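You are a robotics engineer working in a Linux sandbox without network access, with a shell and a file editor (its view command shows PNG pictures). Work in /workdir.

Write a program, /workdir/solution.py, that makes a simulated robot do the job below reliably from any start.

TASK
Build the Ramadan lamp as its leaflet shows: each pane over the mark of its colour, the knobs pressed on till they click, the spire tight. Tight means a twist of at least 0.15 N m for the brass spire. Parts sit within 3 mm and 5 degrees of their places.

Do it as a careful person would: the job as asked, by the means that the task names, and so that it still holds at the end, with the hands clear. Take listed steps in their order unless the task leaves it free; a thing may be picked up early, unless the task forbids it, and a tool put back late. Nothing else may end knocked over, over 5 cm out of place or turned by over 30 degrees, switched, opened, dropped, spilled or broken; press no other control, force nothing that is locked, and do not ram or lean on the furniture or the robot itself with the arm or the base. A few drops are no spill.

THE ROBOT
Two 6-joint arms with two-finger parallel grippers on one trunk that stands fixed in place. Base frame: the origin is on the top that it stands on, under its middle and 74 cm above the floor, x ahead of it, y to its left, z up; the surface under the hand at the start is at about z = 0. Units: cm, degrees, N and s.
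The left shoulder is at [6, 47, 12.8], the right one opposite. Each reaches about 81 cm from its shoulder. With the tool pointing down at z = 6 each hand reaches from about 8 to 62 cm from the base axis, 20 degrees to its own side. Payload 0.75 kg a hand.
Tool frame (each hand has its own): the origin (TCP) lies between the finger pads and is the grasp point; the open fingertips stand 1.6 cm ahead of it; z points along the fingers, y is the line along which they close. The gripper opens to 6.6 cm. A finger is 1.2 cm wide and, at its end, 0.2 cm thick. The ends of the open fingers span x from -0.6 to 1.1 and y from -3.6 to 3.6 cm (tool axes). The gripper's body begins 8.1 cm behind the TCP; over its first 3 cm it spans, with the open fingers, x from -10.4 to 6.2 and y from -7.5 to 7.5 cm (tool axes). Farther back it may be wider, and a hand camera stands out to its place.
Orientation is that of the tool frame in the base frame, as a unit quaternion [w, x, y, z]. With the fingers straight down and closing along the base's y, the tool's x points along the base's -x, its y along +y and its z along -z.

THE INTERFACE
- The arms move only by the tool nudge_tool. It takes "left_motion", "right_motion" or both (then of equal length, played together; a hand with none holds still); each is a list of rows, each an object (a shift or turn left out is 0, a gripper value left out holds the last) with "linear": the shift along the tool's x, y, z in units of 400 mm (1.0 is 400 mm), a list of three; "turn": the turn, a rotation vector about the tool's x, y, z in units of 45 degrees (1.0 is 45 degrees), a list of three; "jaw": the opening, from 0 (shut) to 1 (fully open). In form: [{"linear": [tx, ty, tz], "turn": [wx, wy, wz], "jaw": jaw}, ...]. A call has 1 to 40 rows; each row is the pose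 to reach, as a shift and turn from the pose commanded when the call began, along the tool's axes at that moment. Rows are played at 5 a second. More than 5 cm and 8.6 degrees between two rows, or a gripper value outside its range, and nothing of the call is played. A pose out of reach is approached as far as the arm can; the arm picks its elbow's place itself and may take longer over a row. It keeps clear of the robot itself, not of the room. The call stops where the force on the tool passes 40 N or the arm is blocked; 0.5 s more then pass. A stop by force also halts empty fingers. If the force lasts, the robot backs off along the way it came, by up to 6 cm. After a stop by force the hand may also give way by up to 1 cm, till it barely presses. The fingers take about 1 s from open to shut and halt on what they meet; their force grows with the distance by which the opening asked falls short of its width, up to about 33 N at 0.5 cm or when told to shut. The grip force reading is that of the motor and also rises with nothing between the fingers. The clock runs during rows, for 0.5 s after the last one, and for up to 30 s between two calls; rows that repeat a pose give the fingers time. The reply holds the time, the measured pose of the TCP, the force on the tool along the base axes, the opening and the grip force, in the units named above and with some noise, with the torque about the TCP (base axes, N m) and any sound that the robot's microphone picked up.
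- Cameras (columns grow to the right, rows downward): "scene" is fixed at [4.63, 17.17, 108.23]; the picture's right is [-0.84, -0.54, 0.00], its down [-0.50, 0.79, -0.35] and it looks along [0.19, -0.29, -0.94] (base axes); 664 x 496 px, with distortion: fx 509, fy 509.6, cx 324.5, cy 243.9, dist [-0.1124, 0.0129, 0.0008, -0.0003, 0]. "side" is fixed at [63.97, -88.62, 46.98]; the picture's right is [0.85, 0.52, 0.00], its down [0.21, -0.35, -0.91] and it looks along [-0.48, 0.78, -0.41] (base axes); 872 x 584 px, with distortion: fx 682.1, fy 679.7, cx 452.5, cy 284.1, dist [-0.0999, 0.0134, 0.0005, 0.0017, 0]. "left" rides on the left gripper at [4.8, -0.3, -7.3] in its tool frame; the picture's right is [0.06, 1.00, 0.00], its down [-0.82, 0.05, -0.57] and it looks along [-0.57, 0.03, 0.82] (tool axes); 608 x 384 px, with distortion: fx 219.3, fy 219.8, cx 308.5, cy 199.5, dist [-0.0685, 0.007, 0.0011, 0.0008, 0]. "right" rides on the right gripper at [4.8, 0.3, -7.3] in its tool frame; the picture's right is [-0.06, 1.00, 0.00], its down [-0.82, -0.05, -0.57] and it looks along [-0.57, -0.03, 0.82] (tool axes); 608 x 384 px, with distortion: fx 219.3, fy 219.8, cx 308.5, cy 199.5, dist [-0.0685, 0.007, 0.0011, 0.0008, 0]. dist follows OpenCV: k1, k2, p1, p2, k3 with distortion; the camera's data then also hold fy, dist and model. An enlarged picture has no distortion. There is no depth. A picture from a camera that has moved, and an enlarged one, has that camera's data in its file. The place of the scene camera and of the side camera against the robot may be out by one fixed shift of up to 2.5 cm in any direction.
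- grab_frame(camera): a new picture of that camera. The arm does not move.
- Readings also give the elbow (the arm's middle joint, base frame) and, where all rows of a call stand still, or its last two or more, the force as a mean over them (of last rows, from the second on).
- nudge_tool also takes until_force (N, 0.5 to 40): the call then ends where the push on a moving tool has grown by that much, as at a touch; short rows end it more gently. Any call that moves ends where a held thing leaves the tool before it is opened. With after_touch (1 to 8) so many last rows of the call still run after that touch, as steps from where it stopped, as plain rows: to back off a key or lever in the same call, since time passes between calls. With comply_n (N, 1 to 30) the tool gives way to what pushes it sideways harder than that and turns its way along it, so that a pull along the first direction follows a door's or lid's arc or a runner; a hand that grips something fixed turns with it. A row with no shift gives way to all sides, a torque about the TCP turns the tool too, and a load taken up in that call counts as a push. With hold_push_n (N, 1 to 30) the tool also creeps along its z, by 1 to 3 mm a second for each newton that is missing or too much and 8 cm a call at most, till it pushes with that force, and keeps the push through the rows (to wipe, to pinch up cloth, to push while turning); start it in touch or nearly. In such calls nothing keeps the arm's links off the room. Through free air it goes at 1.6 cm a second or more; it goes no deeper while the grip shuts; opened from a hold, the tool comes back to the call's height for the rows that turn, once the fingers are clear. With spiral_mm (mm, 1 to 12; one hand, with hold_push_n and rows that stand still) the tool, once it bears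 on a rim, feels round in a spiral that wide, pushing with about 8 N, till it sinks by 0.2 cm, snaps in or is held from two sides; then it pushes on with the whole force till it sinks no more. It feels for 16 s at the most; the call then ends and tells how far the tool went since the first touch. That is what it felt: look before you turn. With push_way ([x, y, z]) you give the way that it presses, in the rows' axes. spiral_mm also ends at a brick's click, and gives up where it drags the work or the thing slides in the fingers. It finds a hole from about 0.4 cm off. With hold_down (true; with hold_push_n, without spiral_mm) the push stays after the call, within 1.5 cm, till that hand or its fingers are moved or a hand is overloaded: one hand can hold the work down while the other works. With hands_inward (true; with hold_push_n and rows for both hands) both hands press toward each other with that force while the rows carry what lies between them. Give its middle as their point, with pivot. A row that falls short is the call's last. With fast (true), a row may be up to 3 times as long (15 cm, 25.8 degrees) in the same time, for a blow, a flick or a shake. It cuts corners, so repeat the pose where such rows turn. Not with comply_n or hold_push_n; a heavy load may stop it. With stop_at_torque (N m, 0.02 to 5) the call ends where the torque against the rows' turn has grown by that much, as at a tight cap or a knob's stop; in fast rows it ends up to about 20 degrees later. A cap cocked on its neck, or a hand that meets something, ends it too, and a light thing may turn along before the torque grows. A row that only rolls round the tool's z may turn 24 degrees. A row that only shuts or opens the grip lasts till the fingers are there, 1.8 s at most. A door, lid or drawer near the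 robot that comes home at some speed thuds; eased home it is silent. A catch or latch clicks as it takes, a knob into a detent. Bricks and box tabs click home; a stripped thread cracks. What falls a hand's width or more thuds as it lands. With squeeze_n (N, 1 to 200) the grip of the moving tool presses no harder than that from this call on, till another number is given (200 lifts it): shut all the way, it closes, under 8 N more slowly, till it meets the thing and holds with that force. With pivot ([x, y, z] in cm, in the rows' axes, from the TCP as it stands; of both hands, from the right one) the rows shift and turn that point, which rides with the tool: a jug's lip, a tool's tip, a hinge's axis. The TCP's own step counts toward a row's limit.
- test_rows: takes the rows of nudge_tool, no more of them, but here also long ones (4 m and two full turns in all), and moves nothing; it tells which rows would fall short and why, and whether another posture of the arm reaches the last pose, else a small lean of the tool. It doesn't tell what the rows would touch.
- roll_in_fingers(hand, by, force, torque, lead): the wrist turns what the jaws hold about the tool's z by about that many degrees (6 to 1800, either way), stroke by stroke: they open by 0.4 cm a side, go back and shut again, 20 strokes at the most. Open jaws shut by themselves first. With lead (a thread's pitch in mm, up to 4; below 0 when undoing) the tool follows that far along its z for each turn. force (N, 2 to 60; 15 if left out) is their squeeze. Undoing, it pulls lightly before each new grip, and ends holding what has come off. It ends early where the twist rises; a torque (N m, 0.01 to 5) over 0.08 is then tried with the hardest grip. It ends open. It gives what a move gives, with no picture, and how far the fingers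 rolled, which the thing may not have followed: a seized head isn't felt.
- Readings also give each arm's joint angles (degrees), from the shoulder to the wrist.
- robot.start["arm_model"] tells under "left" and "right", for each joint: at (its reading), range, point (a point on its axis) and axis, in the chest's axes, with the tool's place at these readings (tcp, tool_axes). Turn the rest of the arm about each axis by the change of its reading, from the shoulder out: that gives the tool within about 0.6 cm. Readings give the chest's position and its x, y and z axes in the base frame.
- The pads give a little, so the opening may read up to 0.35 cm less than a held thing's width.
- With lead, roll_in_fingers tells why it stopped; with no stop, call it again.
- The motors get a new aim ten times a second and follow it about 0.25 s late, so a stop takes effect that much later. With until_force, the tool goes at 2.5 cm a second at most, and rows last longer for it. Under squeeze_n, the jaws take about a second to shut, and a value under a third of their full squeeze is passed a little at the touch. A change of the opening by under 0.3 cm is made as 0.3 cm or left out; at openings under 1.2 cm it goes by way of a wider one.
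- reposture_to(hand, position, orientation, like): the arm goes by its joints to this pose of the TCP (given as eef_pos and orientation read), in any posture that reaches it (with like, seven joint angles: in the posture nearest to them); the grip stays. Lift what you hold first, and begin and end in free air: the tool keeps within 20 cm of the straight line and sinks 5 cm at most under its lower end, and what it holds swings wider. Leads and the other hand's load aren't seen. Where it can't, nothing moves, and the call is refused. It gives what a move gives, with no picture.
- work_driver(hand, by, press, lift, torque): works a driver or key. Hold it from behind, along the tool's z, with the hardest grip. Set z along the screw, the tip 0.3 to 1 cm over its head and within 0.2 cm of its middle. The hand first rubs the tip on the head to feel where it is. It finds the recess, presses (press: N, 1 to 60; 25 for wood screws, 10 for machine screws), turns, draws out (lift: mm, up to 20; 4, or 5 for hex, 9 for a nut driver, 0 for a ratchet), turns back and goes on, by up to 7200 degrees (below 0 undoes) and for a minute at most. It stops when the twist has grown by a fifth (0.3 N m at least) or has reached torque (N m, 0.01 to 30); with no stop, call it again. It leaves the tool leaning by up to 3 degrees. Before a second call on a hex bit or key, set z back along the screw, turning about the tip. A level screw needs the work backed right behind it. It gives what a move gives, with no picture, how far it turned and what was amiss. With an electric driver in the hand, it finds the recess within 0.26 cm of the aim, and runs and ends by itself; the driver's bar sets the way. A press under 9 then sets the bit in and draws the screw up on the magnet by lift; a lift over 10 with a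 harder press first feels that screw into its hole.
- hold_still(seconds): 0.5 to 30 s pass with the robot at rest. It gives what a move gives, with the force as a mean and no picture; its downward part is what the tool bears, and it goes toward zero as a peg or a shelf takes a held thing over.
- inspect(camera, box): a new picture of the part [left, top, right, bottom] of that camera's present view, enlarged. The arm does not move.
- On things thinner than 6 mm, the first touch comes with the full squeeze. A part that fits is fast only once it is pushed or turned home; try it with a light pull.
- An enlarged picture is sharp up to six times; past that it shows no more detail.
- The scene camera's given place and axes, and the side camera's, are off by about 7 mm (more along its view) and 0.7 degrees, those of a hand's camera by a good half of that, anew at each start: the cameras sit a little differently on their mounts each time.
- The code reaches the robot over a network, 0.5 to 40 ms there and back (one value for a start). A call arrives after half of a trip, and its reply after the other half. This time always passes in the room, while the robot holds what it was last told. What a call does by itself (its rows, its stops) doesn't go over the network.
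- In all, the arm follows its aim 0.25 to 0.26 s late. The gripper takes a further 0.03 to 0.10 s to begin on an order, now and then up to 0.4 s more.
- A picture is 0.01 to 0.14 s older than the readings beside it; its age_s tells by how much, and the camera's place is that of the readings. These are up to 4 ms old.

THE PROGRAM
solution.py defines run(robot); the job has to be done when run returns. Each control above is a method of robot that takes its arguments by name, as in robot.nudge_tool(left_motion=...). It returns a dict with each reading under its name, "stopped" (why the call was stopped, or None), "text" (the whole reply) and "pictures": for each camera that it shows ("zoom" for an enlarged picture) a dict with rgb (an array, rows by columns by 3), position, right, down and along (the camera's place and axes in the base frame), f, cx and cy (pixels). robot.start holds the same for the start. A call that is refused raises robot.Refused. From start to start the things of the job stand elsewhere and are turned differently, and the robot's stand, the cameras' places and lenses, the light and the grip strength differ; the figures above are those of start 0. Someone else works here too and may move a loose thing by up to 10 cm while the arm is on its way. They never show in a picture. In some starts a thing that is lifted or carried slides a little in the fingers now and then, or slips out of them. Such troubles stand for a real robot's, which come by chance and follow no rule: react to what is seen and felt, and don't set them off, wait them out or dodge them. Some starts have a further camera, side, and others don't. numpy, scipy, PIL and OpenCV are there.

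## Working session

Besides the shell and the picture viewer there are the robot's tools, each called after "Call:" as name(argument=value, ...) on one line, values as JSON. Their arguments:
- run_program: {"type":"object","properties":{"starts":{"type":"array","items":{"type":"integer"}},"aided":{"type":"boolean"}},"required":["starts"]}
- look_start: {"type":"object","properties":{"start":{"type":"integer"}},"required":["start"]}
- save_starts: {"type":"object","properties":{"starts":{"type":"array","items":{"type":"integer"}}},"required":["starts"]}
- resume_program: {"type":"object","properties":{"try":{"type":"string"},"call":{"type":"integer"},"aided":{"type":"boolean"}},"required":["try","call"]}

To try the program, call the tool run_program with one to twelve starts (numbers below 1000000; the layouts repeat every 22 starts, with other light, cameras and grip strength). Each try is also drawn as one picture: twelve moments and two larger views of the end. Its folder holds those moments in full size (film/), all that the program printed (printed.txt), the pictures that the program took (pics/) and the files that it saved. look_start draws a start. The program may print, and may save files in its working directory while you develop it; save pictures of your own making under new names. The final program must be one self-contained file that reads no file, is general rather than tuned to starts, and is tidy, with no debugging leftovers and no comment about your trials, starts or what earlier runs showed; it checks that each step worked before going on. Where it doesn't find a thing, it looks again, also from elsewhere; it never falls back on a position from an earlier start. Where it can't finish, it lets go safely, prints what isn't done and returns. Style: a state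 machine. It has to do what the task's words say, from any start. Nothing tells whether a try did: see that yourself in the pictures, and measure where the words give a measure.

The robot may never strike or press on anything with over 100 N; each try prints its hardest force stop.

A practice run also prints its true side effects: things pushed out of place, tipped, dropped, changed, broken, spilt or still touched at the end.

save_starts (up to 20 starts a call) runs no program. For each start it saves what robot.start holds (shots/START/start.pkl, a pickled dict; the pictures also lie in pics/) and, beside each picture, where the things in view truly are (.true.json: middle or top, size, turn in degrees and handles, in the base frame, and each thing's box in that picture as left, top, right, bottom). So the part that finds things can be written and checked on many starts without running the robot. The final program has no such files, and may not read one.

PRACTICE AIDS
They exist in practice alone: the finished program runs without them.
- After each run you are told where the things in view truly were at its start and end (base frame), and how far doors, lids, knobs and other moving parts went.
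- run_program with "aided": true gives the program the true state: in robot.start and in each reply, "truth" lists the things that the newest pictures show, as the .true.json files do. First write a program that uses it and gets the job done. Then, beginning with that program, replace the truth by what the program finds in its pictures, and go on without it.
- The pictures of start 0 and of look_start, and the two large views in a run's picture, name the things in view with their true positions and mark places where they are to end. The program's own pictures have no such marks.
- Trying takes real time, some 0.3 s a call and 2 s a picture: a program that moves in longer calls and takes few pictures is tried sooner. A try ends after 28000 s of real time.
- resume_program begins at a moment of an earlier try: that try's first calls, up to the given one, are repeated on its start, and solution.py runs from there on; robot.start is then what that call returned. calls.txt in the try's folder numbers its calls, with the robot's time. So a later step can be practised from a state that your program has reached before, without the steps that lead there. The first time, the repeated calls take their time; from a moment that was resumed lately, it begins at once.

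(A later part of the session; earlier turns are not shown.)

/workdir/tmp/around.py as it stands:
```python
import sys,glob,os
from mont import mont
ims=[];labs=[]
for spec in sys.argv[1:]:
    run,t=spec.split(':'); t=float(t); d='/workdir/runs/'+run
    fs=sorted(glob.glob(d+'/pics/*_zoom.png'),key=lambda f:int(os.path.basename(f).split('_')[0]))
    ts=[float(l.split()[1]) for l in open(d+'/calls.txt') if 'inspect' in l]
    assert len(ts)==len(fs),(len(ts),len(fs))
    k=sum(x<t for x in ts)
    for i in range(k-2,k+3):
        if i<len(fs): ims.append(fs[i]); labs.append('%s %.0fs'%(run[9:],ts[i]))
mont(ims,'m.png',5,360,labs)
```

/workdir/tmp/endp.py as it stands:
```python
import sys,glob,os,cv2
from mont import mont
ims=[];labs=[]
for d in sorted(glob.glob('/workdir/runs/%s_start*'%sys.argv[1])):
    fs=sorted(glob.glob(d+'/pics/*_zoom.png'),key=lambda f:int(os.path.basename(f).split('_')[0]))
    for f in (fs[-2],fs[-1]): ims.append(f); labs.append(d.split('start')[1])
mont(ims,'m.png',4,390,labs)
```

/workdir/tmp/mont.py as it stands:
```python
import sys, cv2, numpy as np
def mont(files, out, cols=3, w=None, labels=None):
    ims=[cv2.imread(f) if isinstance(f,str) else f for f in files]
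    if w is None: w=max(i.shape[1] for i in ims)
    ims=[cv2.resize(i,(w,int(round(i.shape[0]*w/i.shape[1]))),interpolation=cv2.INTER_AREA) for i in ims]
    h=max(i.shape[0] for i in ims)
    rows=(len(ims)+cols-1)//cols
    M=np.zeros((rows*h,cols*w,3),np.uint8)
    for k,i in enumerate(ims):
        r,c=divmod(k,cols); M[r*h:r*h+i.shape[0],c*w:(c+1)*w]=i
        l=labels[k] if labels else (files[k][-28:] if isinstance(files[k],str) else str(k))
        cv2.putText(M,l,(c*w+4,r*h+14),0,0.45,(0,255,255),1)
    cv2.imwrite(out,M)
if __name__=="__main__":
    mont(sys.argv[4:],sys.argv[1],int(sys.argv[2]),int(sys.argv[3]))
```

View /workdir/tmp/m.png

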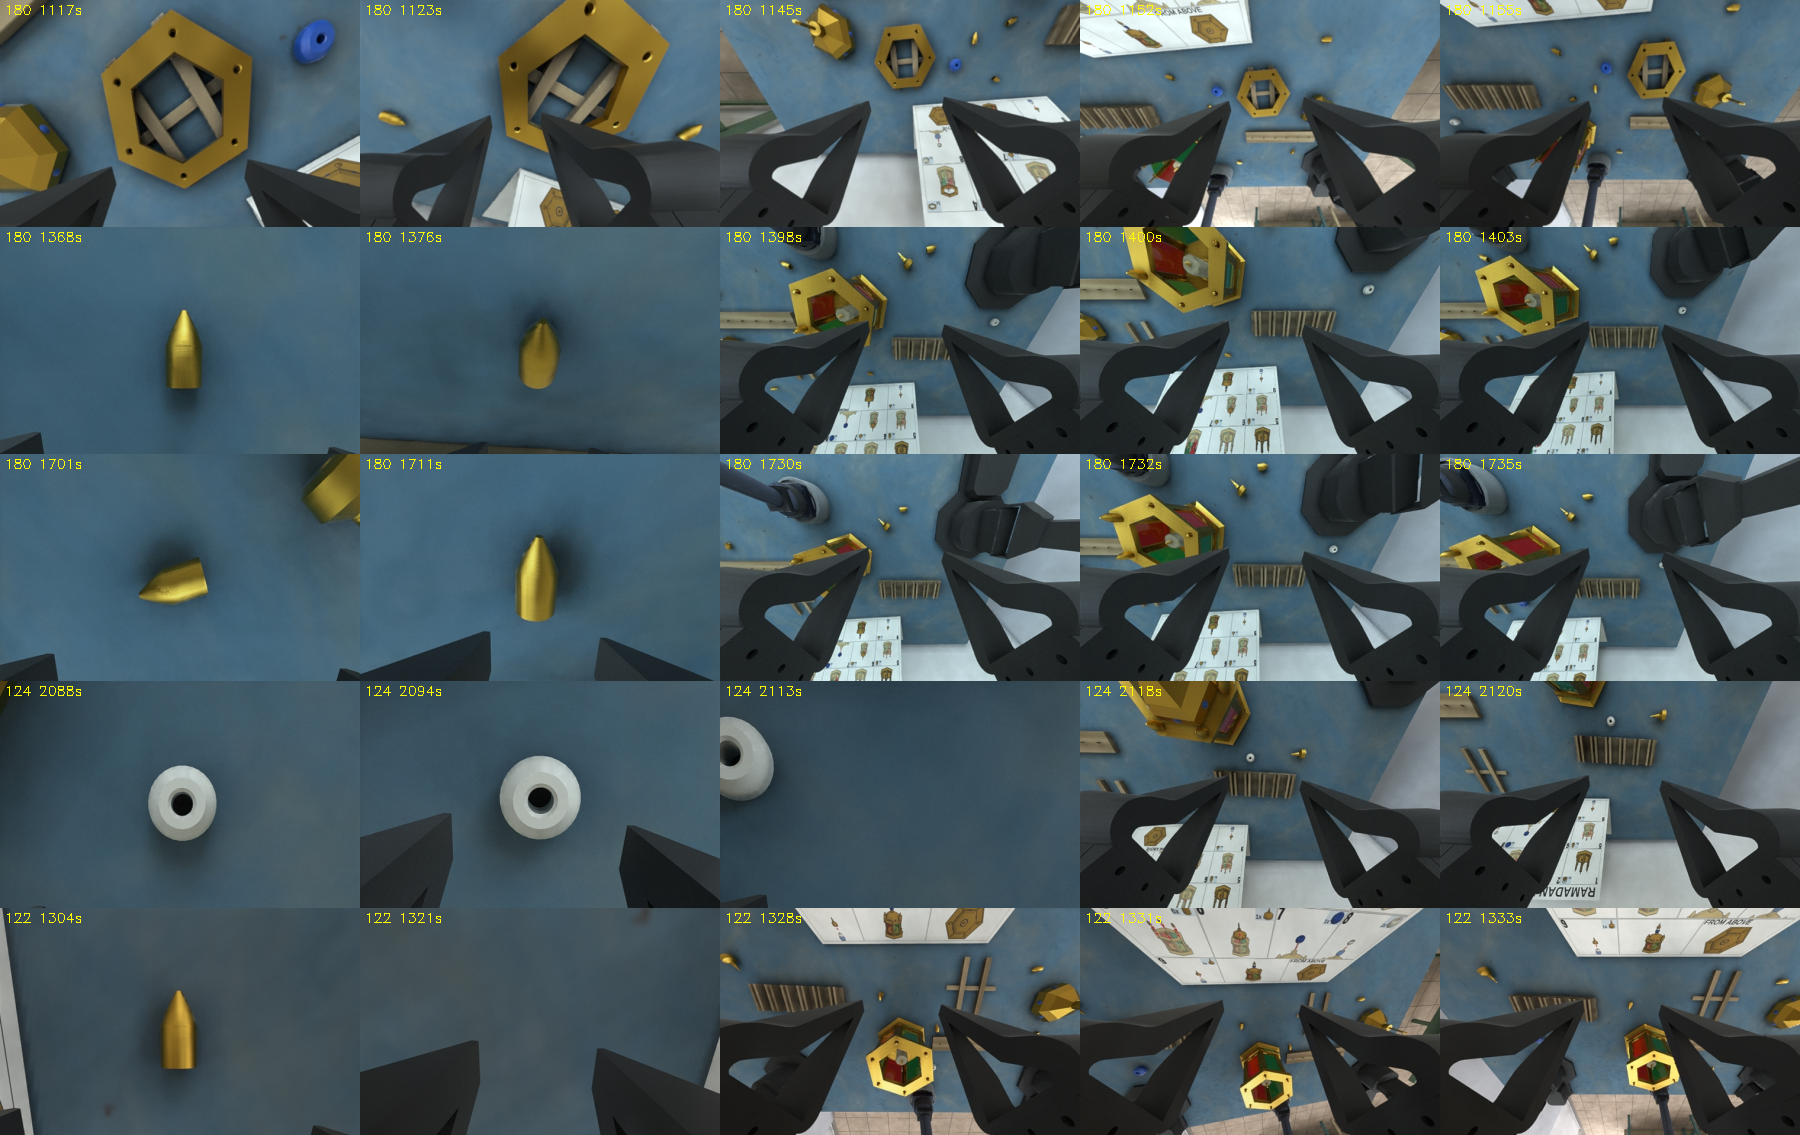

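Call:
run_program(starts=[22022,51635,6844,90181,17099,271596,20006,666676], aided=false)

```text
start 22022: the program ran to its end; ended at 2401 s after 2177 calls; force stops 0; side effects: none; picture: runs/054_start22022/film.png
truly, at the start (base frame, cm): six-sided frame middle [29.8, 0.2, 7.3], turned -79.0 degrees; battery candle middle [42.9, 3.2, 4.3], turned 54.0 degrees; red pane middle [37.0, 36.1, 5.7], turned -6.0 degrees; green pane middle [35.6, 23.6, 5.7], turned -6.0 degrees; red pane middle [36.6, 32.0, 5.7], turned -6.0 degrees; green pane middle [35.2, 19.4, 5.7], turned -6.0 degrees; red pane middle [36.1, 27.8, 5.7], turned -6.0 degrees; green pane middle [34.7, 15.3, 5.7], turned -6.0 degrees; six-sided collar middle [42.2, -23.7, 1.7], turned -95.0 degrees; brass dome middle [38.5, -50.7, 5.9], turned 92.0 degrees; large blue bead middle [23.2, 35.8, 1.1], turned -105.0 degrees; small white bead middle [18.8, 19.7, 0.8], turned 31.0 degrees; corner knob middle [11.9, -35.8, 0.6], turned 147.0 degrees; corner knob middle [17.6, 4.9, 0.6], turned -168.0 degrees; corner knob middle [10.7, -19.2, 0.6], turned -5.0 degrees; corner knob middle [32.1, -12.6, 0.6], turned -102.0 degrees
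truly, at the end (base frame, cm): six-sided frame middle [20.2, 5.8, 7.3], turned -89.0 degrees; battery candle middle [20.2, 5.8, 7.9], turned -85.0 degrees; red pane middle [14.6, 5.7, 8.1], turned -90.0 degrees; green pane middle [17.3, 10.6, 8.1], turned -150.0 degrees; red pane middle [22.9, 10.7, 8.1], turned -29.0 degrees; green pane middle [17.4, 0.9, 8.1], turned -30.0 degrees; red pane middle [23.0, 1.0, 8.1], turned 30.0 degrees; green pane middle [25.7, 5.8, 8.1], turned -89.0 degrees; six-sided collar middle [20.2, 5.8, 13.2], turned -90.0 degrees; brass dome middle [20.2, 5.8, 18.9], turned 29.0 degrees; large blue bead middle [20.1, 5.8, 21.3], turned 98.0 degrees; small white bead middle [20.2, 5.8, 23.2], turned 53.0 degrees; corner knob middle [14.5, 9.0, 14.9], turned 151.0 degrees; corner knob middle [14.6, 2.5, 14.9], turned -116.0 degrees; corner knob middle [25.8, 2.6, 14.9], turned 33.0 degrees; corner knob middle [25.7, 9.1, 14.9], turned -53.0 degrees
Setback at 319 s: the knob is not where it was.
The spire is tightened with 0.31 N m.
The lamp is built.

start 51635: the program ran to its end; ended at 2554 s after 2259 calls; force stops 0; side effects: none; picture: runs/054_start51635/film.png
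truly, at the start (base frame, cm): six-sided frame middle [32.7, -1.4, 7.3], turned -89.0 degrees; battery candle middle [41.2, 12.9, 4.3], turned 76.0 degrees; red pane middle [32.1, 32.9, 5.7], turned -3.0 degrees; green pane middle [31.4, 20.4, 5.7], turned -3.0 degrees; red pane middle [31.9, 28.7, 5.7], turned -3.0 degrees; green pane middle [31.1, 16.2, 5.7], turned -3.0 degrees; red pane middle [31.6, 24.5, 5.7], turned -3.0 degrees; green pane middle [30.8, 12.0, 5.7], turned -3.0 degrees; six-sided collar middle [40.9, -22.3, 1.7], turned -89.0 degrees; brass dome middle [45.0, -42.1, 5.9], turned -14.0 degrees; large blue bead middle [40.4, 20.1, 1.1], turned 45.0 degrees; small white bead middle [22.6, 10.6, 0.8], turned 36.0 degrees; corner knob middle [9.4, 3.6, 0.6], turned 158.0 degrees; corner knob middle [18.7, -4.0, 0.6], turned -118.0 degrees; corner knob middle [29.2, -13.2, 1.9], turned -73.0 degrees; corner knob middle [47.1, 4.3, 0.6], turned 125.0 degrees
truly, at the end (base frame, cm): six-sided frame middle [16.6, 5.5, 7.3], turned -76.0 degrees; battery candle middle [16.5, 5.5, 7.9], turned 39.0 degrees; red pane middle [11.1, 4.2, 8.1], turned -76.0 degrees; green pane middle [12.6, 9.5, 8.1], turned -135.0 degrees; red pane middle [20.5, 1.6, 8.1], turned -135.0 degrees; green pane middle [15.1, 0.1, 8.1], turned -15.0 degrees; red pane middle [18.0, 11.0, 8.1], turned -16.0 degrees; green pane middle [22.0, 6.9, 8.1], turned -76.0 degrees; six-sided collar middle [16.6, 5.5, 13.2], turned -76.0 degrees; brass dome middle [16.6, 5.5, 18.9], turned 43.0 degrees; large blue bead middle [16.6, 5.6, 21.3], turned 0.0 degrees; small white bead middle [16.5, 5.6, 23.2], turned -43.0 degrees; corner knob middle [11.9, 1.0, 14.9], turned -89.0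 degrees; corner knob middle [22.8, 3.8, 14.9], turned -16.0 degrees; corner knob middle [21.2, 10.1, 14.9], turned -48.0 degrees; corner knob middle [18.2, -0.7, 14.9], turned -1.0 degrees
Setback at 2102 s: the fingers do not get down beside the spire.
The spire is tightened with 0.39 N m.
The lamp is built.

start 6844: the program ran to its end; ended at 2585 s after 2308 calls; force stops 0; side effects: none; picture: runs/054_start6844/film.png
truly, at the start (base frame, cm): six-sided frame middle [38.5, -11.6, 7.3], turned 1.0 degrees; battery candle middle [30.7, 26.2, 4.3], turned -163.0 degrees; red pane middle [47.5, 26.8, 5.7], turned -20.0 degrees; green pane middle [43.1, 15.0, 5.7], turned -20.0 degrees; red pane middle [46.0, 22.9, 5.7], turned -20.0 degrees; green pane middle [41.6, 11.1, 5.7], turned -20.0 degrees; red pane middle [44.6, 18.9, 5.7], turned -20.0 degrees; green pane middle [40.2, 7.1, 5.7], turned -20.0 degrees; six-sided collar middle [40.4, -32.5, 1.7], turned -98.0 degrees; brass dome middle [41.7, -55.7, 5.9], turned 108.0 degrees; large blue bead middle [32.4, 16.5, 1.1], turned -90.0 degrees; small white bead middle [16.5, 14.5, 0.8], turned -141.0 degrees; corner knob middle [11.7, -22.3, 0.6], turned 73.0 degrees; corner knob middle [22.9, 1.1, 0.6], turned -19.0 degrees; corner knob middle [25.5, -17.1, 0.6], turned 114.0 degrees; corner knob middle [18.7, -11.8, 0.6], turned -11.0 degrees
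truly, at the end (base frame, cm): six-sided frame middle [23.0, 7.0, 7.3], turned 2.0 degrees; battery candle middle [23.0, 6.9, 7.9], turned -148.0 degrees; red pane middle [27.7, 9.9, 8.1], turned -58.0 degrees; green pane middle [27.9, 4.3, 8.1], turned -118.0 degrees; red pane middle [23.2, 1.4, 8.1], turned 2.0 degrees; green pane middle [22.9, 12.5, 8.1], turned 2.0 degrees; red pane middle [18.1, 9.6, 8.1], turned -118.0 degrees; green pane middle [18.2, 4.1, 8.1], turned -58.0 degrees; six-sided collar middle [23.0, 7.0, 13.2], turned -119.0 degrees; brass dome middle [23.0, 7.0, 18.9], turned -180.0 degrees; large blue bead middle [23.0, 6.9, 21.3], turned -72.0 degrees; small white bead middle [23.0, 6.9, 23.2], turned 68.0 degrees; corner knob middle [29.5, 7.2, 14.9], turned -22.0 degrees; corner knob middle [26.0, 12.7, 14.9], turned 109.0 degrees; corner knob middle [19.9, 1.3, 14.9], turned 6.0 degrees; corner knob middle [19.6, 12.5, 14.9], turned 142.0 degrees
Setback at 442 s: the frame is not where it was.
Setback at 1458 s: the knob is not home.
Setback at 1732 s: the knob is not home.
The spire is tightened with 0.38 N m.
The lamp is built.

start 90181: the program ran to its end; ended at 2295 s after 2173 calls; force stops 0; side effects: none; picture: runs/054_start90181/film.png
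truly, at the start (base frame, cm): six-sided frame middle [19.8, 6.6, 7.3], turned -28.0 degrees; battery candle middle [9.6, 30.6, 4.3], turned 31.0 degrees; red pane middle [38.8, 37.1, 5.7], turned -7.0 degrees; green pane middle [37.3, 24.6, 5.7], turned -7.0 degrees; red pane middle [38.3, 33.0, 5.7], turned -7.0 degrees; green pane middle [36.7, 20.4, 5.7], turned -7.0 degrees; red pane middle [37.8, 28.8, 5.7], turned -7.0 degrees; green pane middle [36.2, 16.3, 5.7], turned -7.0 degrees; six-sided collar middle [41.5, -21.0, 1.7], turned -90.0 degrees; brass dome middle [46.2, -38.0, 5.9], turned -41.0 degrees; large blue bead middle [42.5, 0.9, 1.1], turned -37.0 degrees; small white bead middle [34.4, 1.8, 0.8], turned 53.0 degrees; corner knob middle [12.2, -12.8, 0.6], turned 0.0 degrees; corner knob middle [15.5, -31.4, 1.8], turned -86.0 degrees; corner knob middle [26.7, -33.6, 0.6], turned 17.0 degrees; corner knob middle [38.9, -6.6, 0.6], turned -49.0 degrees
truly, at the end (base frame, cm): six-sided frame middle [19.8, 6.7, 7.3], turned -28.0 degrees; battery candle middle [19.8, 6.6, 7.9], turned 32.0 degrees; red pane middle [25.4, 6.9, 8.1], turned -89.0 degrees; green pane middle [22.6, 1.9, 8.1], turned -148.0 degrees; red pane middle [17.1, 1.7, 8.1], turned -28.0 degrees; green pane middle [22.5, 11.5, 8.1], turned -28.0 degrees; red pane middle [16.8, 11.4, 8.1], turned -148.0 degrees; green pane middle [14.2, 6.5, 8.1], turned -88.0 degrees; six-sided collar middle [19.8, 6.7, 13.2], turned -89.0 degrees; brass dome middle [19.8, 6.7, 18.9], turned 30.0 degrees; large blue bead middle [19.7, 6.6, 21.3], turned -66.0 degrees; small white bead middle [19.7, 6.6, 23.2], turned 24.0 degrees; corner knob middle [14.1, 9.7, 14.9], turned 134.0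 degrees; corner knob middle [25.3, 10.1, 14.9], turned -52.0 degrees; corner knob middle [25.5, 3.6, 14.9], turned -51.0 degrees; corner knob middle [20.0, 0.2, 14.9], turned -12.0 degrees
Setback at 1372 s: the knob is not home.
The spire is tightened with 0.41 N m.
The lamp is built.

start 17099: the program ran to its end; ended at 2355 s after 2068 calls; force stops 0; side effects: none; picture: runs/054_start17099/film.png
truly, at the start (base frame, cm): six-sided frame middle [27.4, 10.0, 7.3], turned 2.0 degrees; battery candle middle [26.8, 25.5, 4.3], turned -31.0 degrees; red pane middle [44.6, 47.1, 5.7], turned -12.0 degrees; green pane middle [41.8, 34.8, 5.7], turned -12.0 degrees; red pane middle [43.7, 43.0, 5.7], turned -12.0 degrees; green pane middle [40.9, 30.7, 5.7], turned -12.0 degrees; red pane middle [42.7, 38.9, 5.7], turned -12.0 degrees; green pane middle [40.0, 26.6, 5.7], turned -12.0 degrees; six-sided collar middle [38.3, -8.7, 1.7], turned -82.0 degrees; brass dome middle [45.8, -31.6, 5.9], turned -75.0 degrees; large blue bead middle [41.2, 13.8, 1.1], turned -19.0 degrees; small white bead middle [38.9, 54.7, 0.8], turned -160.0 degrees; corner knob middle [8.7, 1.5, 0.6], turned -173.0 degrees; corner knob middle [40.4, 18.7, 0.6], turned -136.0 degrees; corner knob middle [28.1, -23.3, 0.6], turned 49.0 degrees; corner knob middle [11.4, -23.3, 0.6], turned 121.0 degrees
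truly, at the end (base frame, cm): six-sided frame middle [26.9, 9.1, 7.3], turned 6.0 degrees; battery candle middle [26.9, 9.1, 7.9], turned -64.0 degrees; red pane middle [31.4, 12.5, 8.1], turned -54.0 degrees; green pane middle [22.3, 5.8, 8.1], turned -54.0 degrees; red pane middle [21.8, 11.3, 8.1], turned -114.0 degrees; green pane middle [32.0, 6.9, 8.1], turned -114.0 degrees; red pane middle [27.4, 3.6, 8.1], turned 6.0 degrees; green pane middle [26.3, 14.7, 8.1], turned 6.0 degrees; six-sided collar middle [26.9, 9.1, 13.2], turned -114.0 degrees; brass dome middle [26.9, 9.1, 18.9], turned -56.0 degrees; large blue bead middle [26.9, 9.1, 21.3], turned -68.0 degrees; small white bead middle [26.9, 9.1, 23.2], turned 115.0 degrees; corner knob middle [29.5, 15.0, 14.9], turned 113.0 degrees; corner knob middle [23.0, 14.3, 14.9], turned 101.0 degrees; corner knob middle [33.3, 9.8, 14.9], turned -53.0 degrees; corner knob middle [30.7, 3.9, 14.9], turned -172.0 degrees
Setback at 1614 s: the knob is not where it was.
The spire is tightened with 0.40 N m.
The lamp is built.

start 271596: the program ran to its end; ended at 2362 s after 2113 calls; force stops 0; side effects: none; picture: runs/054_start271596/film.png
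truly, at the start (base frame, cm): six-sided frame middle [30.4, -2.9, 7.3], turned 174.0 degrees; battery candle middle [13.1, 6.8, 4.3], turned -98.0 degrees; red pane middle [32.6, 34.1, 5.7], turned 0.0 degrees; green pane middle [32.7, 21.5, 5.7], turned 0.0 degrees; red pane middle [32.6, 29.9, 5.7], turned 0.0 degrees; green pane middle [32.7, 17.3, 5.7], turned 0.0 degrees; red pane middle [32.7, 25.7, 5.7], turned 0.0 degrees; green pane middle [32.8, 13.1, 5.7], turned 0.0 degrees; six-sided collar middle [36.2, -30.9, 1.7], turned -101.0 degrees; brass dome middle [29.7, -55.7, 5.9], turned -113.0 degrees; large blue bead middle [16.6, -1.7, 1.1], turned 1.0 degrees; small white bead middle [17.1, -10.4, 0.8], turned 86.0 degrees; corner knob middle [39.9, -16.4, 0.6], turned 7.0 degrees; corner knob middle [12.5, -6.6, 0.6], turned 121.0 degrees; corner knob middle [21.5, -15.4, 0.6], turned -165.0 degrees; corner knob middle [-2.2, -27.9, 0.6], turned 54.0 degrees
truly, at the end (base frame, cm): six-sided frame middle [17.8, 5.1, 7.3], turned 144.0 degrees; battery candle middle [17.9, 5.1, 7.9], turned -111.0 degrees; red pane middle [12.2, 5.6, 8.1], turned -96.0 degrees; green pane middle [14.6, 0.5, 8.1], turned -36.0 degrees; red pane middle [21.1, 9.6, 8.1], turned -36.0 degrees; green pane middle [15.5, 10.2, 8.1], turned -155.0 degrees; red pane middle [20.1, 0.0, 8.1], turned 24.0 degrees; green pane middle [23.4, 4.6, 8.1], turned -96.0 degrees; six-sided collar middle [17.8, 5.1, 13.2], turned -96.0 degrees; brass dome middle [17.8, 5.1, 18.9], turned -38.0 degrees; large blue bead middle [17.8, 5.1, 21.3], turned -49.0 degrees; small white bead middle [17.8, 5.1, 23.2], turned 113.0 degrees; corner knob middle [23.7, 7.7, 14.9], turned -47.0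 degrees; corner knob middle [12.6, 8.9, 14.9], turned 179.0 degrees; corner knob middle [23.1, 1.3, 14.9], turned -4.0 degrees; corner knob middle [11.9, 2.4, 14.9], turned -19.0 degrees
The spire is tightened with 0.37 N m.
The lamp is built.

start 20006: the program ran to its end; ended at 2314 s after 2087 calls; force stops 0; side effects: none; picture: runs/054_start20006/film.png
truly, at the start (base frame, cm): six-sided frame middle [33.4, -1.4, 7.3], turned -88.0 degrees; battery candle middle [10.6, -9.9, 4.3], turned -73.0 degrees; red pane middle [34.0, 40.8, 5.7], turned 9.0 degrees; green pane middle [35.9, 28.4, 5.7], turned 9.0 degrees; red pane middle [34.6, 36.7, 5.7], turned 9.0 degrees; green pane middle [36.5, 24.2, 5.7], turned 9.0 degrees; red pane middle [35.2, 32.5, 5.7], turned 9.0 degrees; green pane middle [37.1, 20.1, 5.7], turned 9.0 degrees; six-sided collar middle [41.0, -24.1, 1.7], turned -95.0 degrees; brass dome middle [31.4, -51.7, 5.9], turned 165.0 degrees; large blue bead middle [47.1, 11.9, 1.1], turned -169.0 degrees; small white bead middle [49.2, 33.7, 0.8], turned 72.0 degrees; corner knob middle [38.3, 14.7, 0.6], turned 176.0 degrees; corner knob middle [17.0, -3.7, 0.6], turned -55.0 degrees; corner knob middle [47.7, -1.4, 0.6], turned 142.0 degrees; corner knob middle [29.1, -27.2, 0.6], turned 16.0 degrees
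truly, at the end (base frame, cm): six-sided frame middle [20.4, 6.0, 7.3], turned -85.0 degrees; battery candle middle [20.4, 6.0, 7.9], turned -89.0 degrees; red pane middle [14.8, 5.5, 8.1], turned -84.0 degrees; green pane middle [18.1, 0.9, 8.1], turned -25.0 degrees; red pane middle [22.8, 11.0, 8.1], turned -25.0 degrees; green pane middle [26.0, 6.5, 8.1], turned -84.0 degrees; red pane middle [23.6, 1.4, 8.1], turned -145.0 degrees; green pane middle [17.2, 10.6, 8.1], turned -145.0 degrees; six-sided collar middle [20.4, 6.0, 13.2], turned -85.0 degrees; brass dome middle [20.4, 6.0, 18.9], turned -86.0 degrees; large blue bead middle [20.4, 6.0, 21.3], turned 161.0 degrees; small white bead middle [20.4, 6.0, 23.2], turned -6.0 degrees; corner knob middle [15.1, 2.2, 14.9], turned 8.0 degrees; corner knob middle [25.7, 9.7, 14.9], turned 39.0 degrees; corner knob middle [21.0, -0.5, 14.9], turned -110.0 degrees; corner knob middle [19.8, 12.4, 14.9], turned 82.0 degrees
Setback at 1348 s: the knob is not home.
Setback at 1513 s: the fingers have not got the knob.
The spire is tightened with 0.35 N m.
The lamp is built.

start 666676: the program ran to its end; ended at 2229 s after 2041 calls; force stops 0; side effects: none; picture: runs/054_start666676/film.png
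truly, at the start (base frame, cm): six-sided frame middle [29.8, 12.5, 7.3], turned 13.0 degrees; battery candle middle [24.4, 25.6, 4.3], turned 144.0 degrees; red pane middle [40.2, 47.1, 5.7], turned -9.0 degrees; green pane middle [38.3, 34.6, 5.7], turned -9.0 degrees; red pane middle [39.5, 42.9, 5.7], turned -9.0 degrees; green pane middle [37.6, 30.5, 5.7], turned -9.0 degrees; red pane middle [38.9, 38.8, 5.7], turned -9.0 degrees; green pane middle [37.0, 26.3, 5.7], turned -9.0 degrees; six-sided collar middle [42.3, -8.2, 1.7], turned -91.0 degrees; brass dome middle [36.0, -36.9, 5.9], turned -171.0 degrees; large blue bead middle [12.8, 30.3, 1.1], turned 160.0 degrees; small white bead middle [35.0, 57.5, 0.8], turned 7.0 degrees; corner knob middle [31.2, -17.7, 0.6], turned -168.0 degrees; corner knob middle [42.7, 6.4, 0.6], turned 139.0 degrees; corner knob middle [31.6, -4.7, 0.6], turned 14.0 degrees; corner knob middle [15.7, -8.5, 0.6], turned 61.0 degrees
truly, at the end (base frame, cm): six-sided frame middle [16.5, 8.4, 7.3], turned 23.0 degrees; battery candle middle [16.6, 8.3, 7.9], turned 119.0 degrees; red pane middle [18.7, 3.2, 8.1], turned -157.0 degrees; green pane middle [13.2, 3.8, 8.1], turned -37.0 degrees; red pane middle [20.0, 12.8, 8.1], turned -36.0 degrees; green pane middle [22.1, 7.7, 8.1], turned -97.0 degrees; red pane middle [11.0, 9.1, 8.1], turned -97.0 degrees; green pane middle [14.4, 13.5, 8.1], turned -157.0 degrees; six-sided collar middle [16.5, 8.4, 13.2], turned 22.0 degrees; brass dome middle [16.5, 8.4, 18.9], turned -99.0 degrees; large blue bead middle [16.5, 8.3, 21.3], turned 130.0 degrees; small white bead middle [16.5, 8.3, 23.2], turned -89.0 degrees; corner knob middle [10.6, 5.8, 14.9], turned -5.0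 degrees; corner knob middle [15.7, 1.9, 14.9], turned -4.0 degrees; corner knob middle [11.4, 12.3, 14.9], turned 149.0 degrees; corner knob middle [17.3, 14.8, 14.9], turned 24.0 degrees
The spire is tightened with 0.37 N m.
The lamp is built.
```

```bash
cd /workdir/tmp && cmp ../solution.py final_v3.py && for d in ../runs/053_* ../runs/054_*; do cmp $d/solution.py ../solution.py; done; echo same; python endp.py 054 && cp m.png e1.png && python - <<'E'
import cv2,glob,numpy as np
from mont import mont
ims=[];labs=[]
for d in sorted(glob.glob('/workdir/runs/054_*')):
    ims.append(sorted(glob.glob(d+'/film/*'))[-1]); labs.append(d.split('start')[1])
mont(ims,'e2.png',3,620,labs)
# frame x, y, turn; red panes (from the true end lists)
R={22022:((20.2,5.8,-89),[(14.6,5.7),(22.9,10.7),(23.0,1.0)]),51635:((16.6,5.5,-76),[(11.1,4.2),(20.5,1.6),(18.0,11.0)]),
6844:((23.0,7.0,2),[(27.7,9.9),(23.2,1.4),(18.1,9.6)]),90181:((19.8,6.7,-28),[(25.4,6.9),(17.1,1.7),(16.8,11.4)]),
17099:((26.9,9.1,6),[(31.4,12.5),(21.8,11.3),(27.4,3.6)]),271596:((17.8,5.1,144),[(12.2,5.6),(21.1,9.6),(20.1,0.0)]),
20006:((20.4,6.0,-85),[(14.8,5.5),(22.8,11.0),(23.6,1.4)]),666676:((16.5,8.4,23),[(18.7,3.2),(20.0,12.8),(11.0,9.1)])}
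for k,((x,y,t),P) in R.items():
    print(k,[(round((np.degrees(np.arctan2(b-y,a-x))-t)%120),round(float(np.hypot(a-x,b-y)),2)) for a,b in P])
E
python around.py 054_start22022:319 054_start51635:2102 054_start6844:442 054_start17099:1614 054_start20006:1513 053_start123:340 && cp m.png e3.png; cat ../runs/05[34]_*/printed.txt | sed 's/Setback at [0-9]* s: //' | sort | uniq -c | sort -rn
```

```text
same
22022 [(30, 5.6), (30, 5.59), (29, 5.56)]
51635 [(29, 5.65), (31, 5.52), (32, 5.68)]
6844 [(30, 5.52), (30, 5.6), (30, 5.55)]
90181 [(30, 5.6), (30, 5.68), (31, 5.58)]
17099 [(31, 5.64), (31, 5.55), (29, 5.52)]
271596 [(31, 5.62), (30, 5.58), (30, 5.59)]
20006 [(30, 5.62), (29, 5.55), (30, 5.6)]
666676 [(30, 5.65), (28, 5.62), (30, 5.54)]
     16 The lamp is built.
      8 the knob is not home.
      4 the right arm was stopped: out of reach.
      3 the knob is not where it was.
      3 The spire is tightened with 0.37 N m.
      2 the frame is not where it was.
      2 The spire is tightened with 0.35 N m.
      2 The spire is tightened with 0.31 N m.
      1 the white bead is not where it was.
      1 the right arm was stopped: stopped in row 7 (right hand): the held thing left the tool.
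      1 the red pane is not to be made out in the fingers.
      1 the left arm was stopped: stopped in row 12 (left hand): the held thing left the tool.
      1 the left arm was stopped: stopped in row 1 (left hand): the held thing left the tool.
      1 the knob does not go in.
      1 the green pane does not go in.
      1 the fingers have not got the white bead.
      1 the fingers have not got the knob.
      1 the fingers do not get down beside the spire.
      1 The spire is tightened with 0.48 N m.
      1 The spire is tightened with 0.41 N m.
      1 The spire is tightened with 0.40 N m.
      1 The spire is tightened with 0.39 N m.
      1 The spire is tightened with 0.38 N m.
      1 The spire is tightened with 0.34 N m.
      1 The spire is tightened with 0.33 N m.
      1 The spire is tightened with 0.29 N m.
      1 The spire is tightened with 0.27 N m.
```

View /workdir/tmp/e1.png

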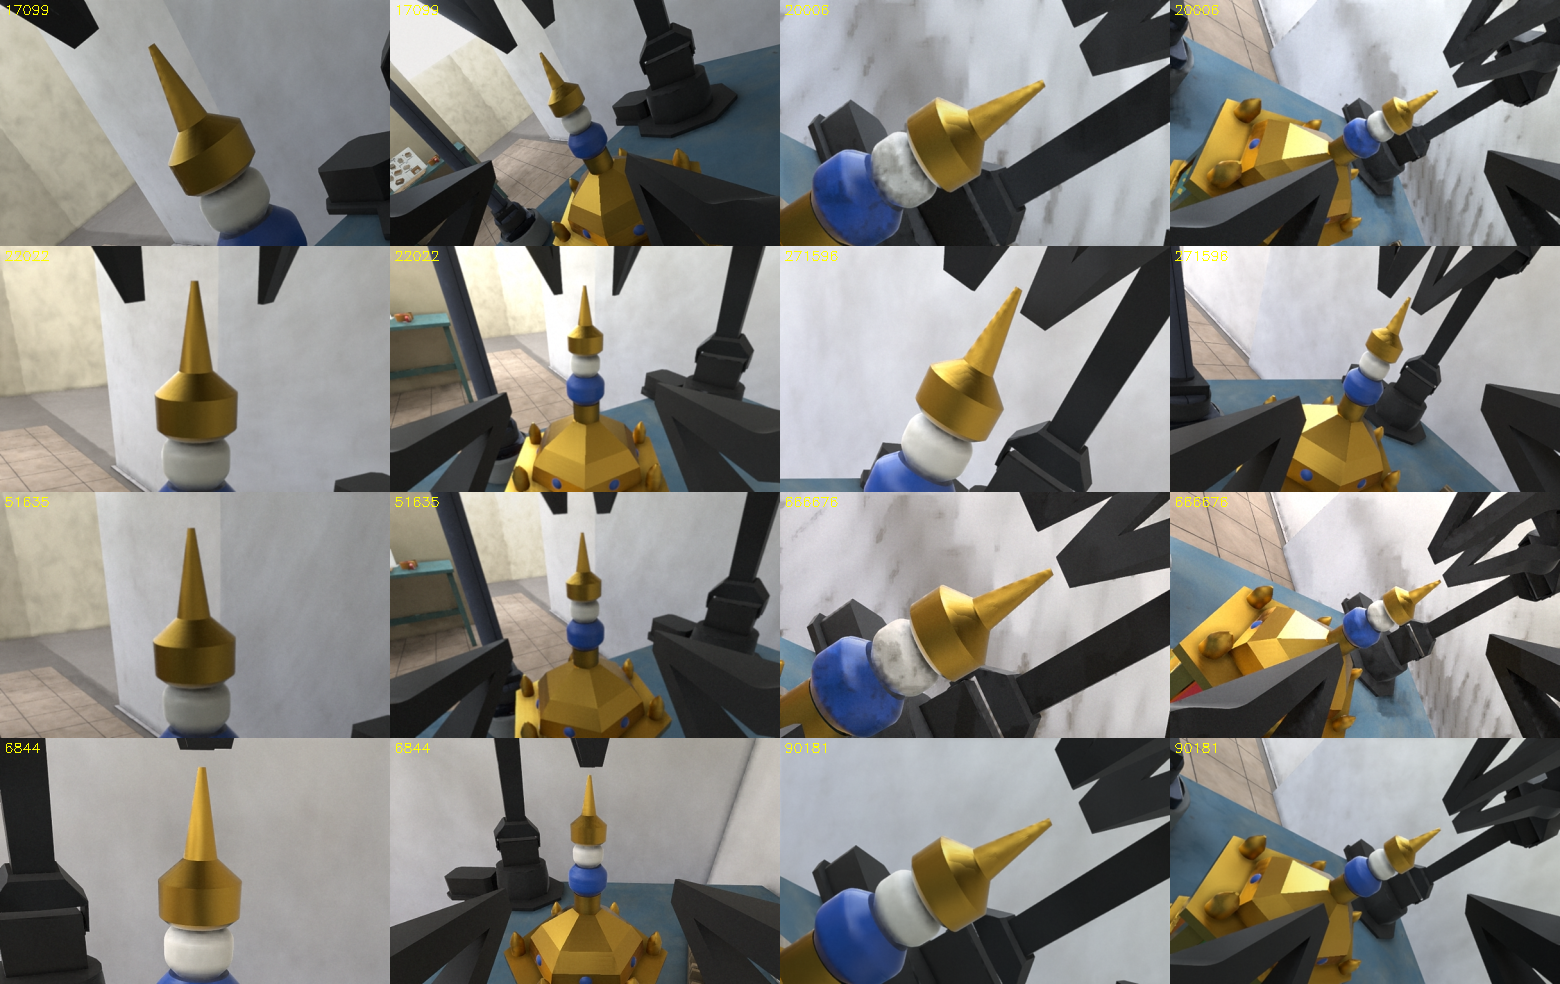

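View /workdir/tmp/e2.png

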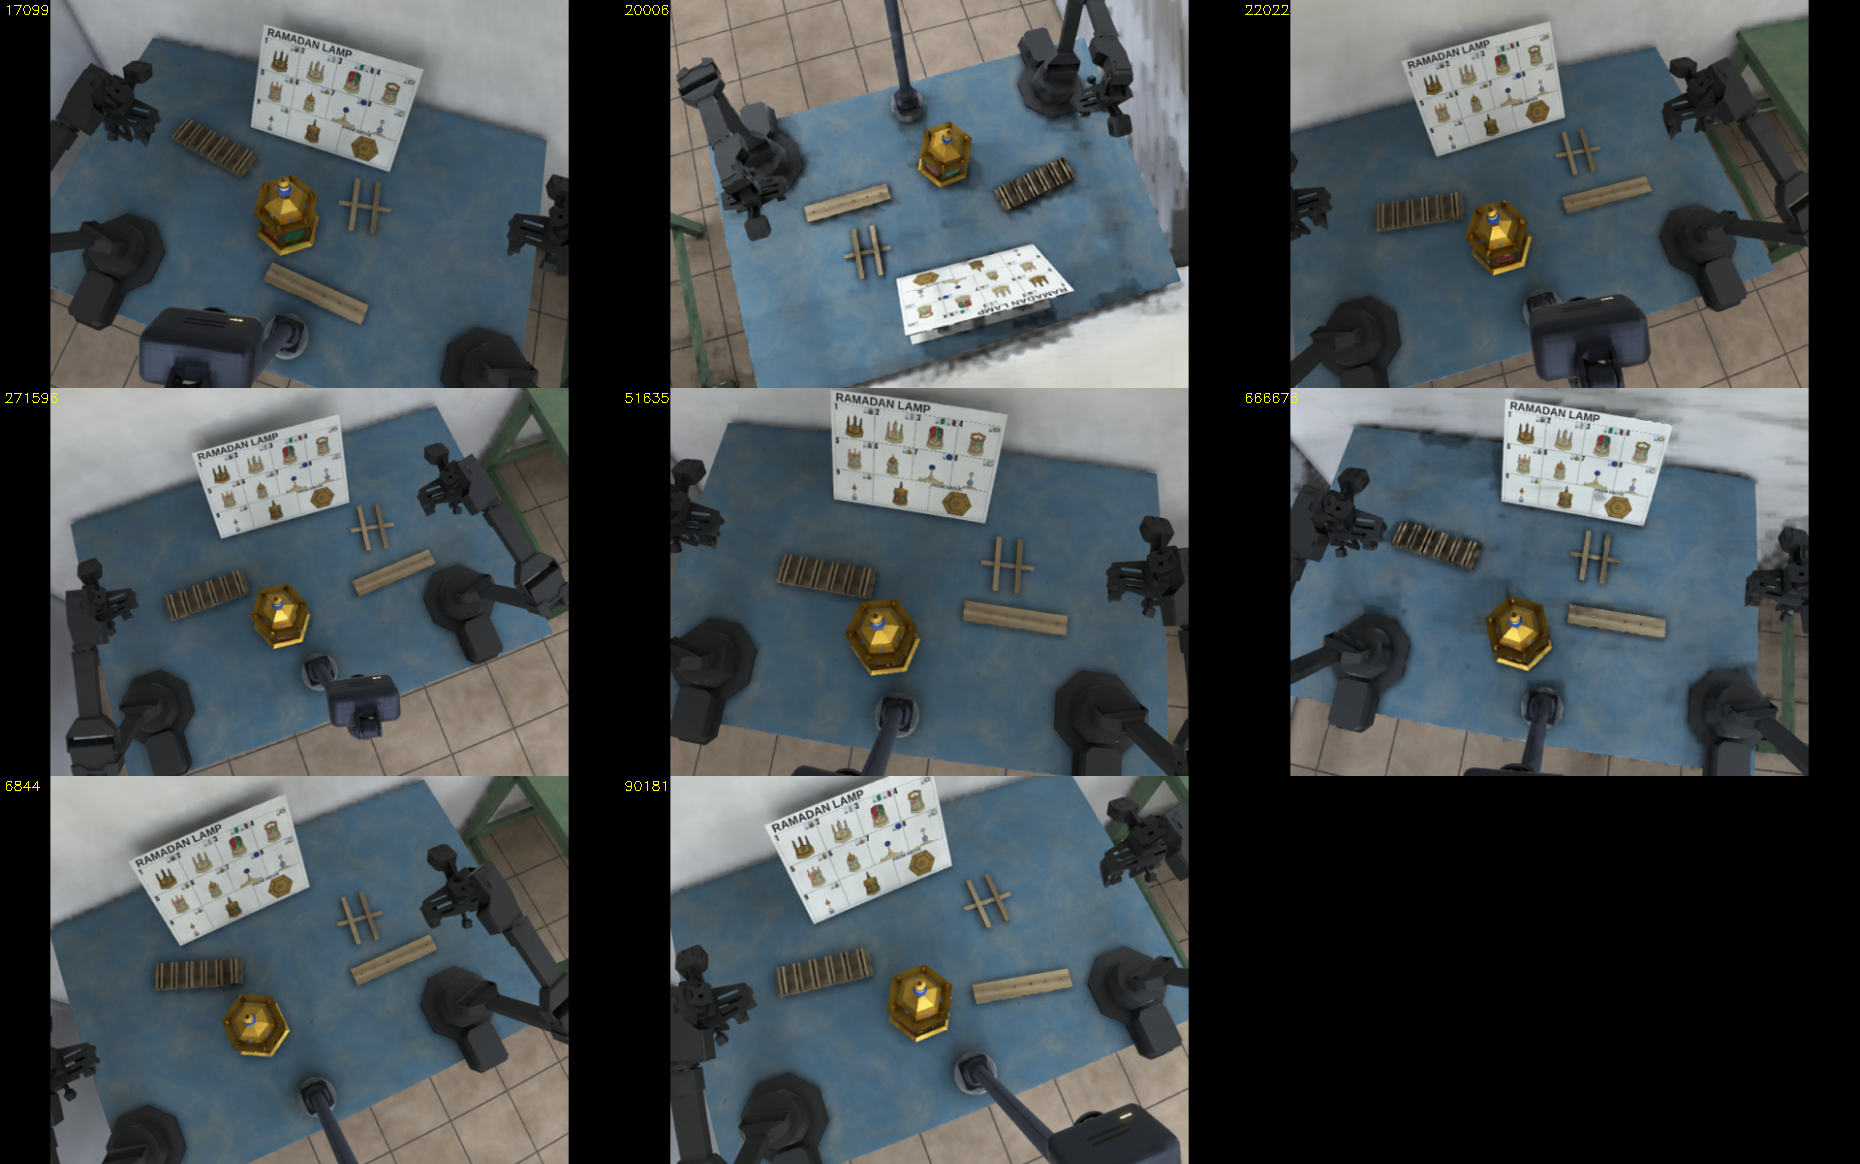

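View /workdir/tmp/e3.png

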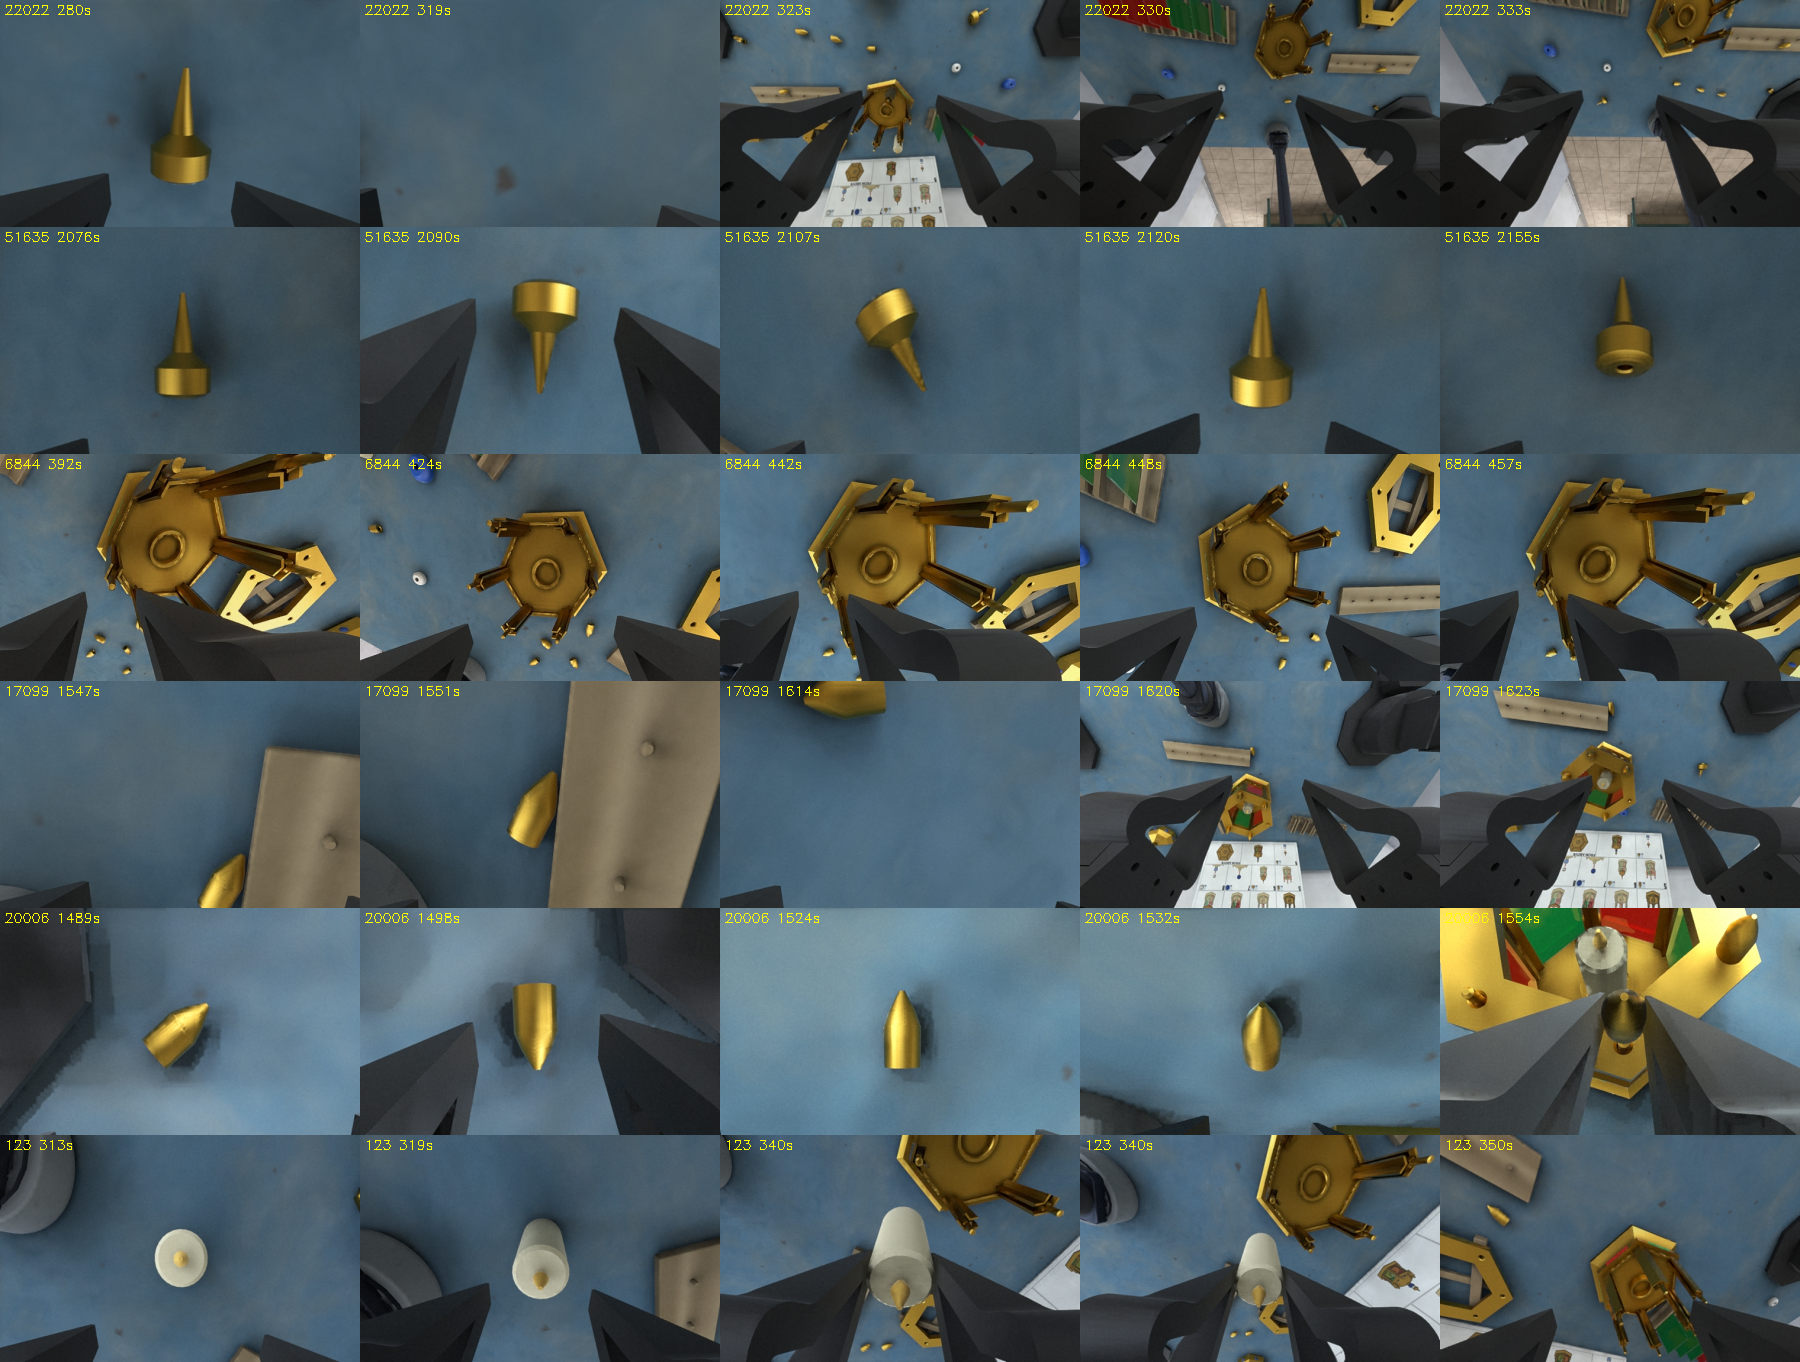

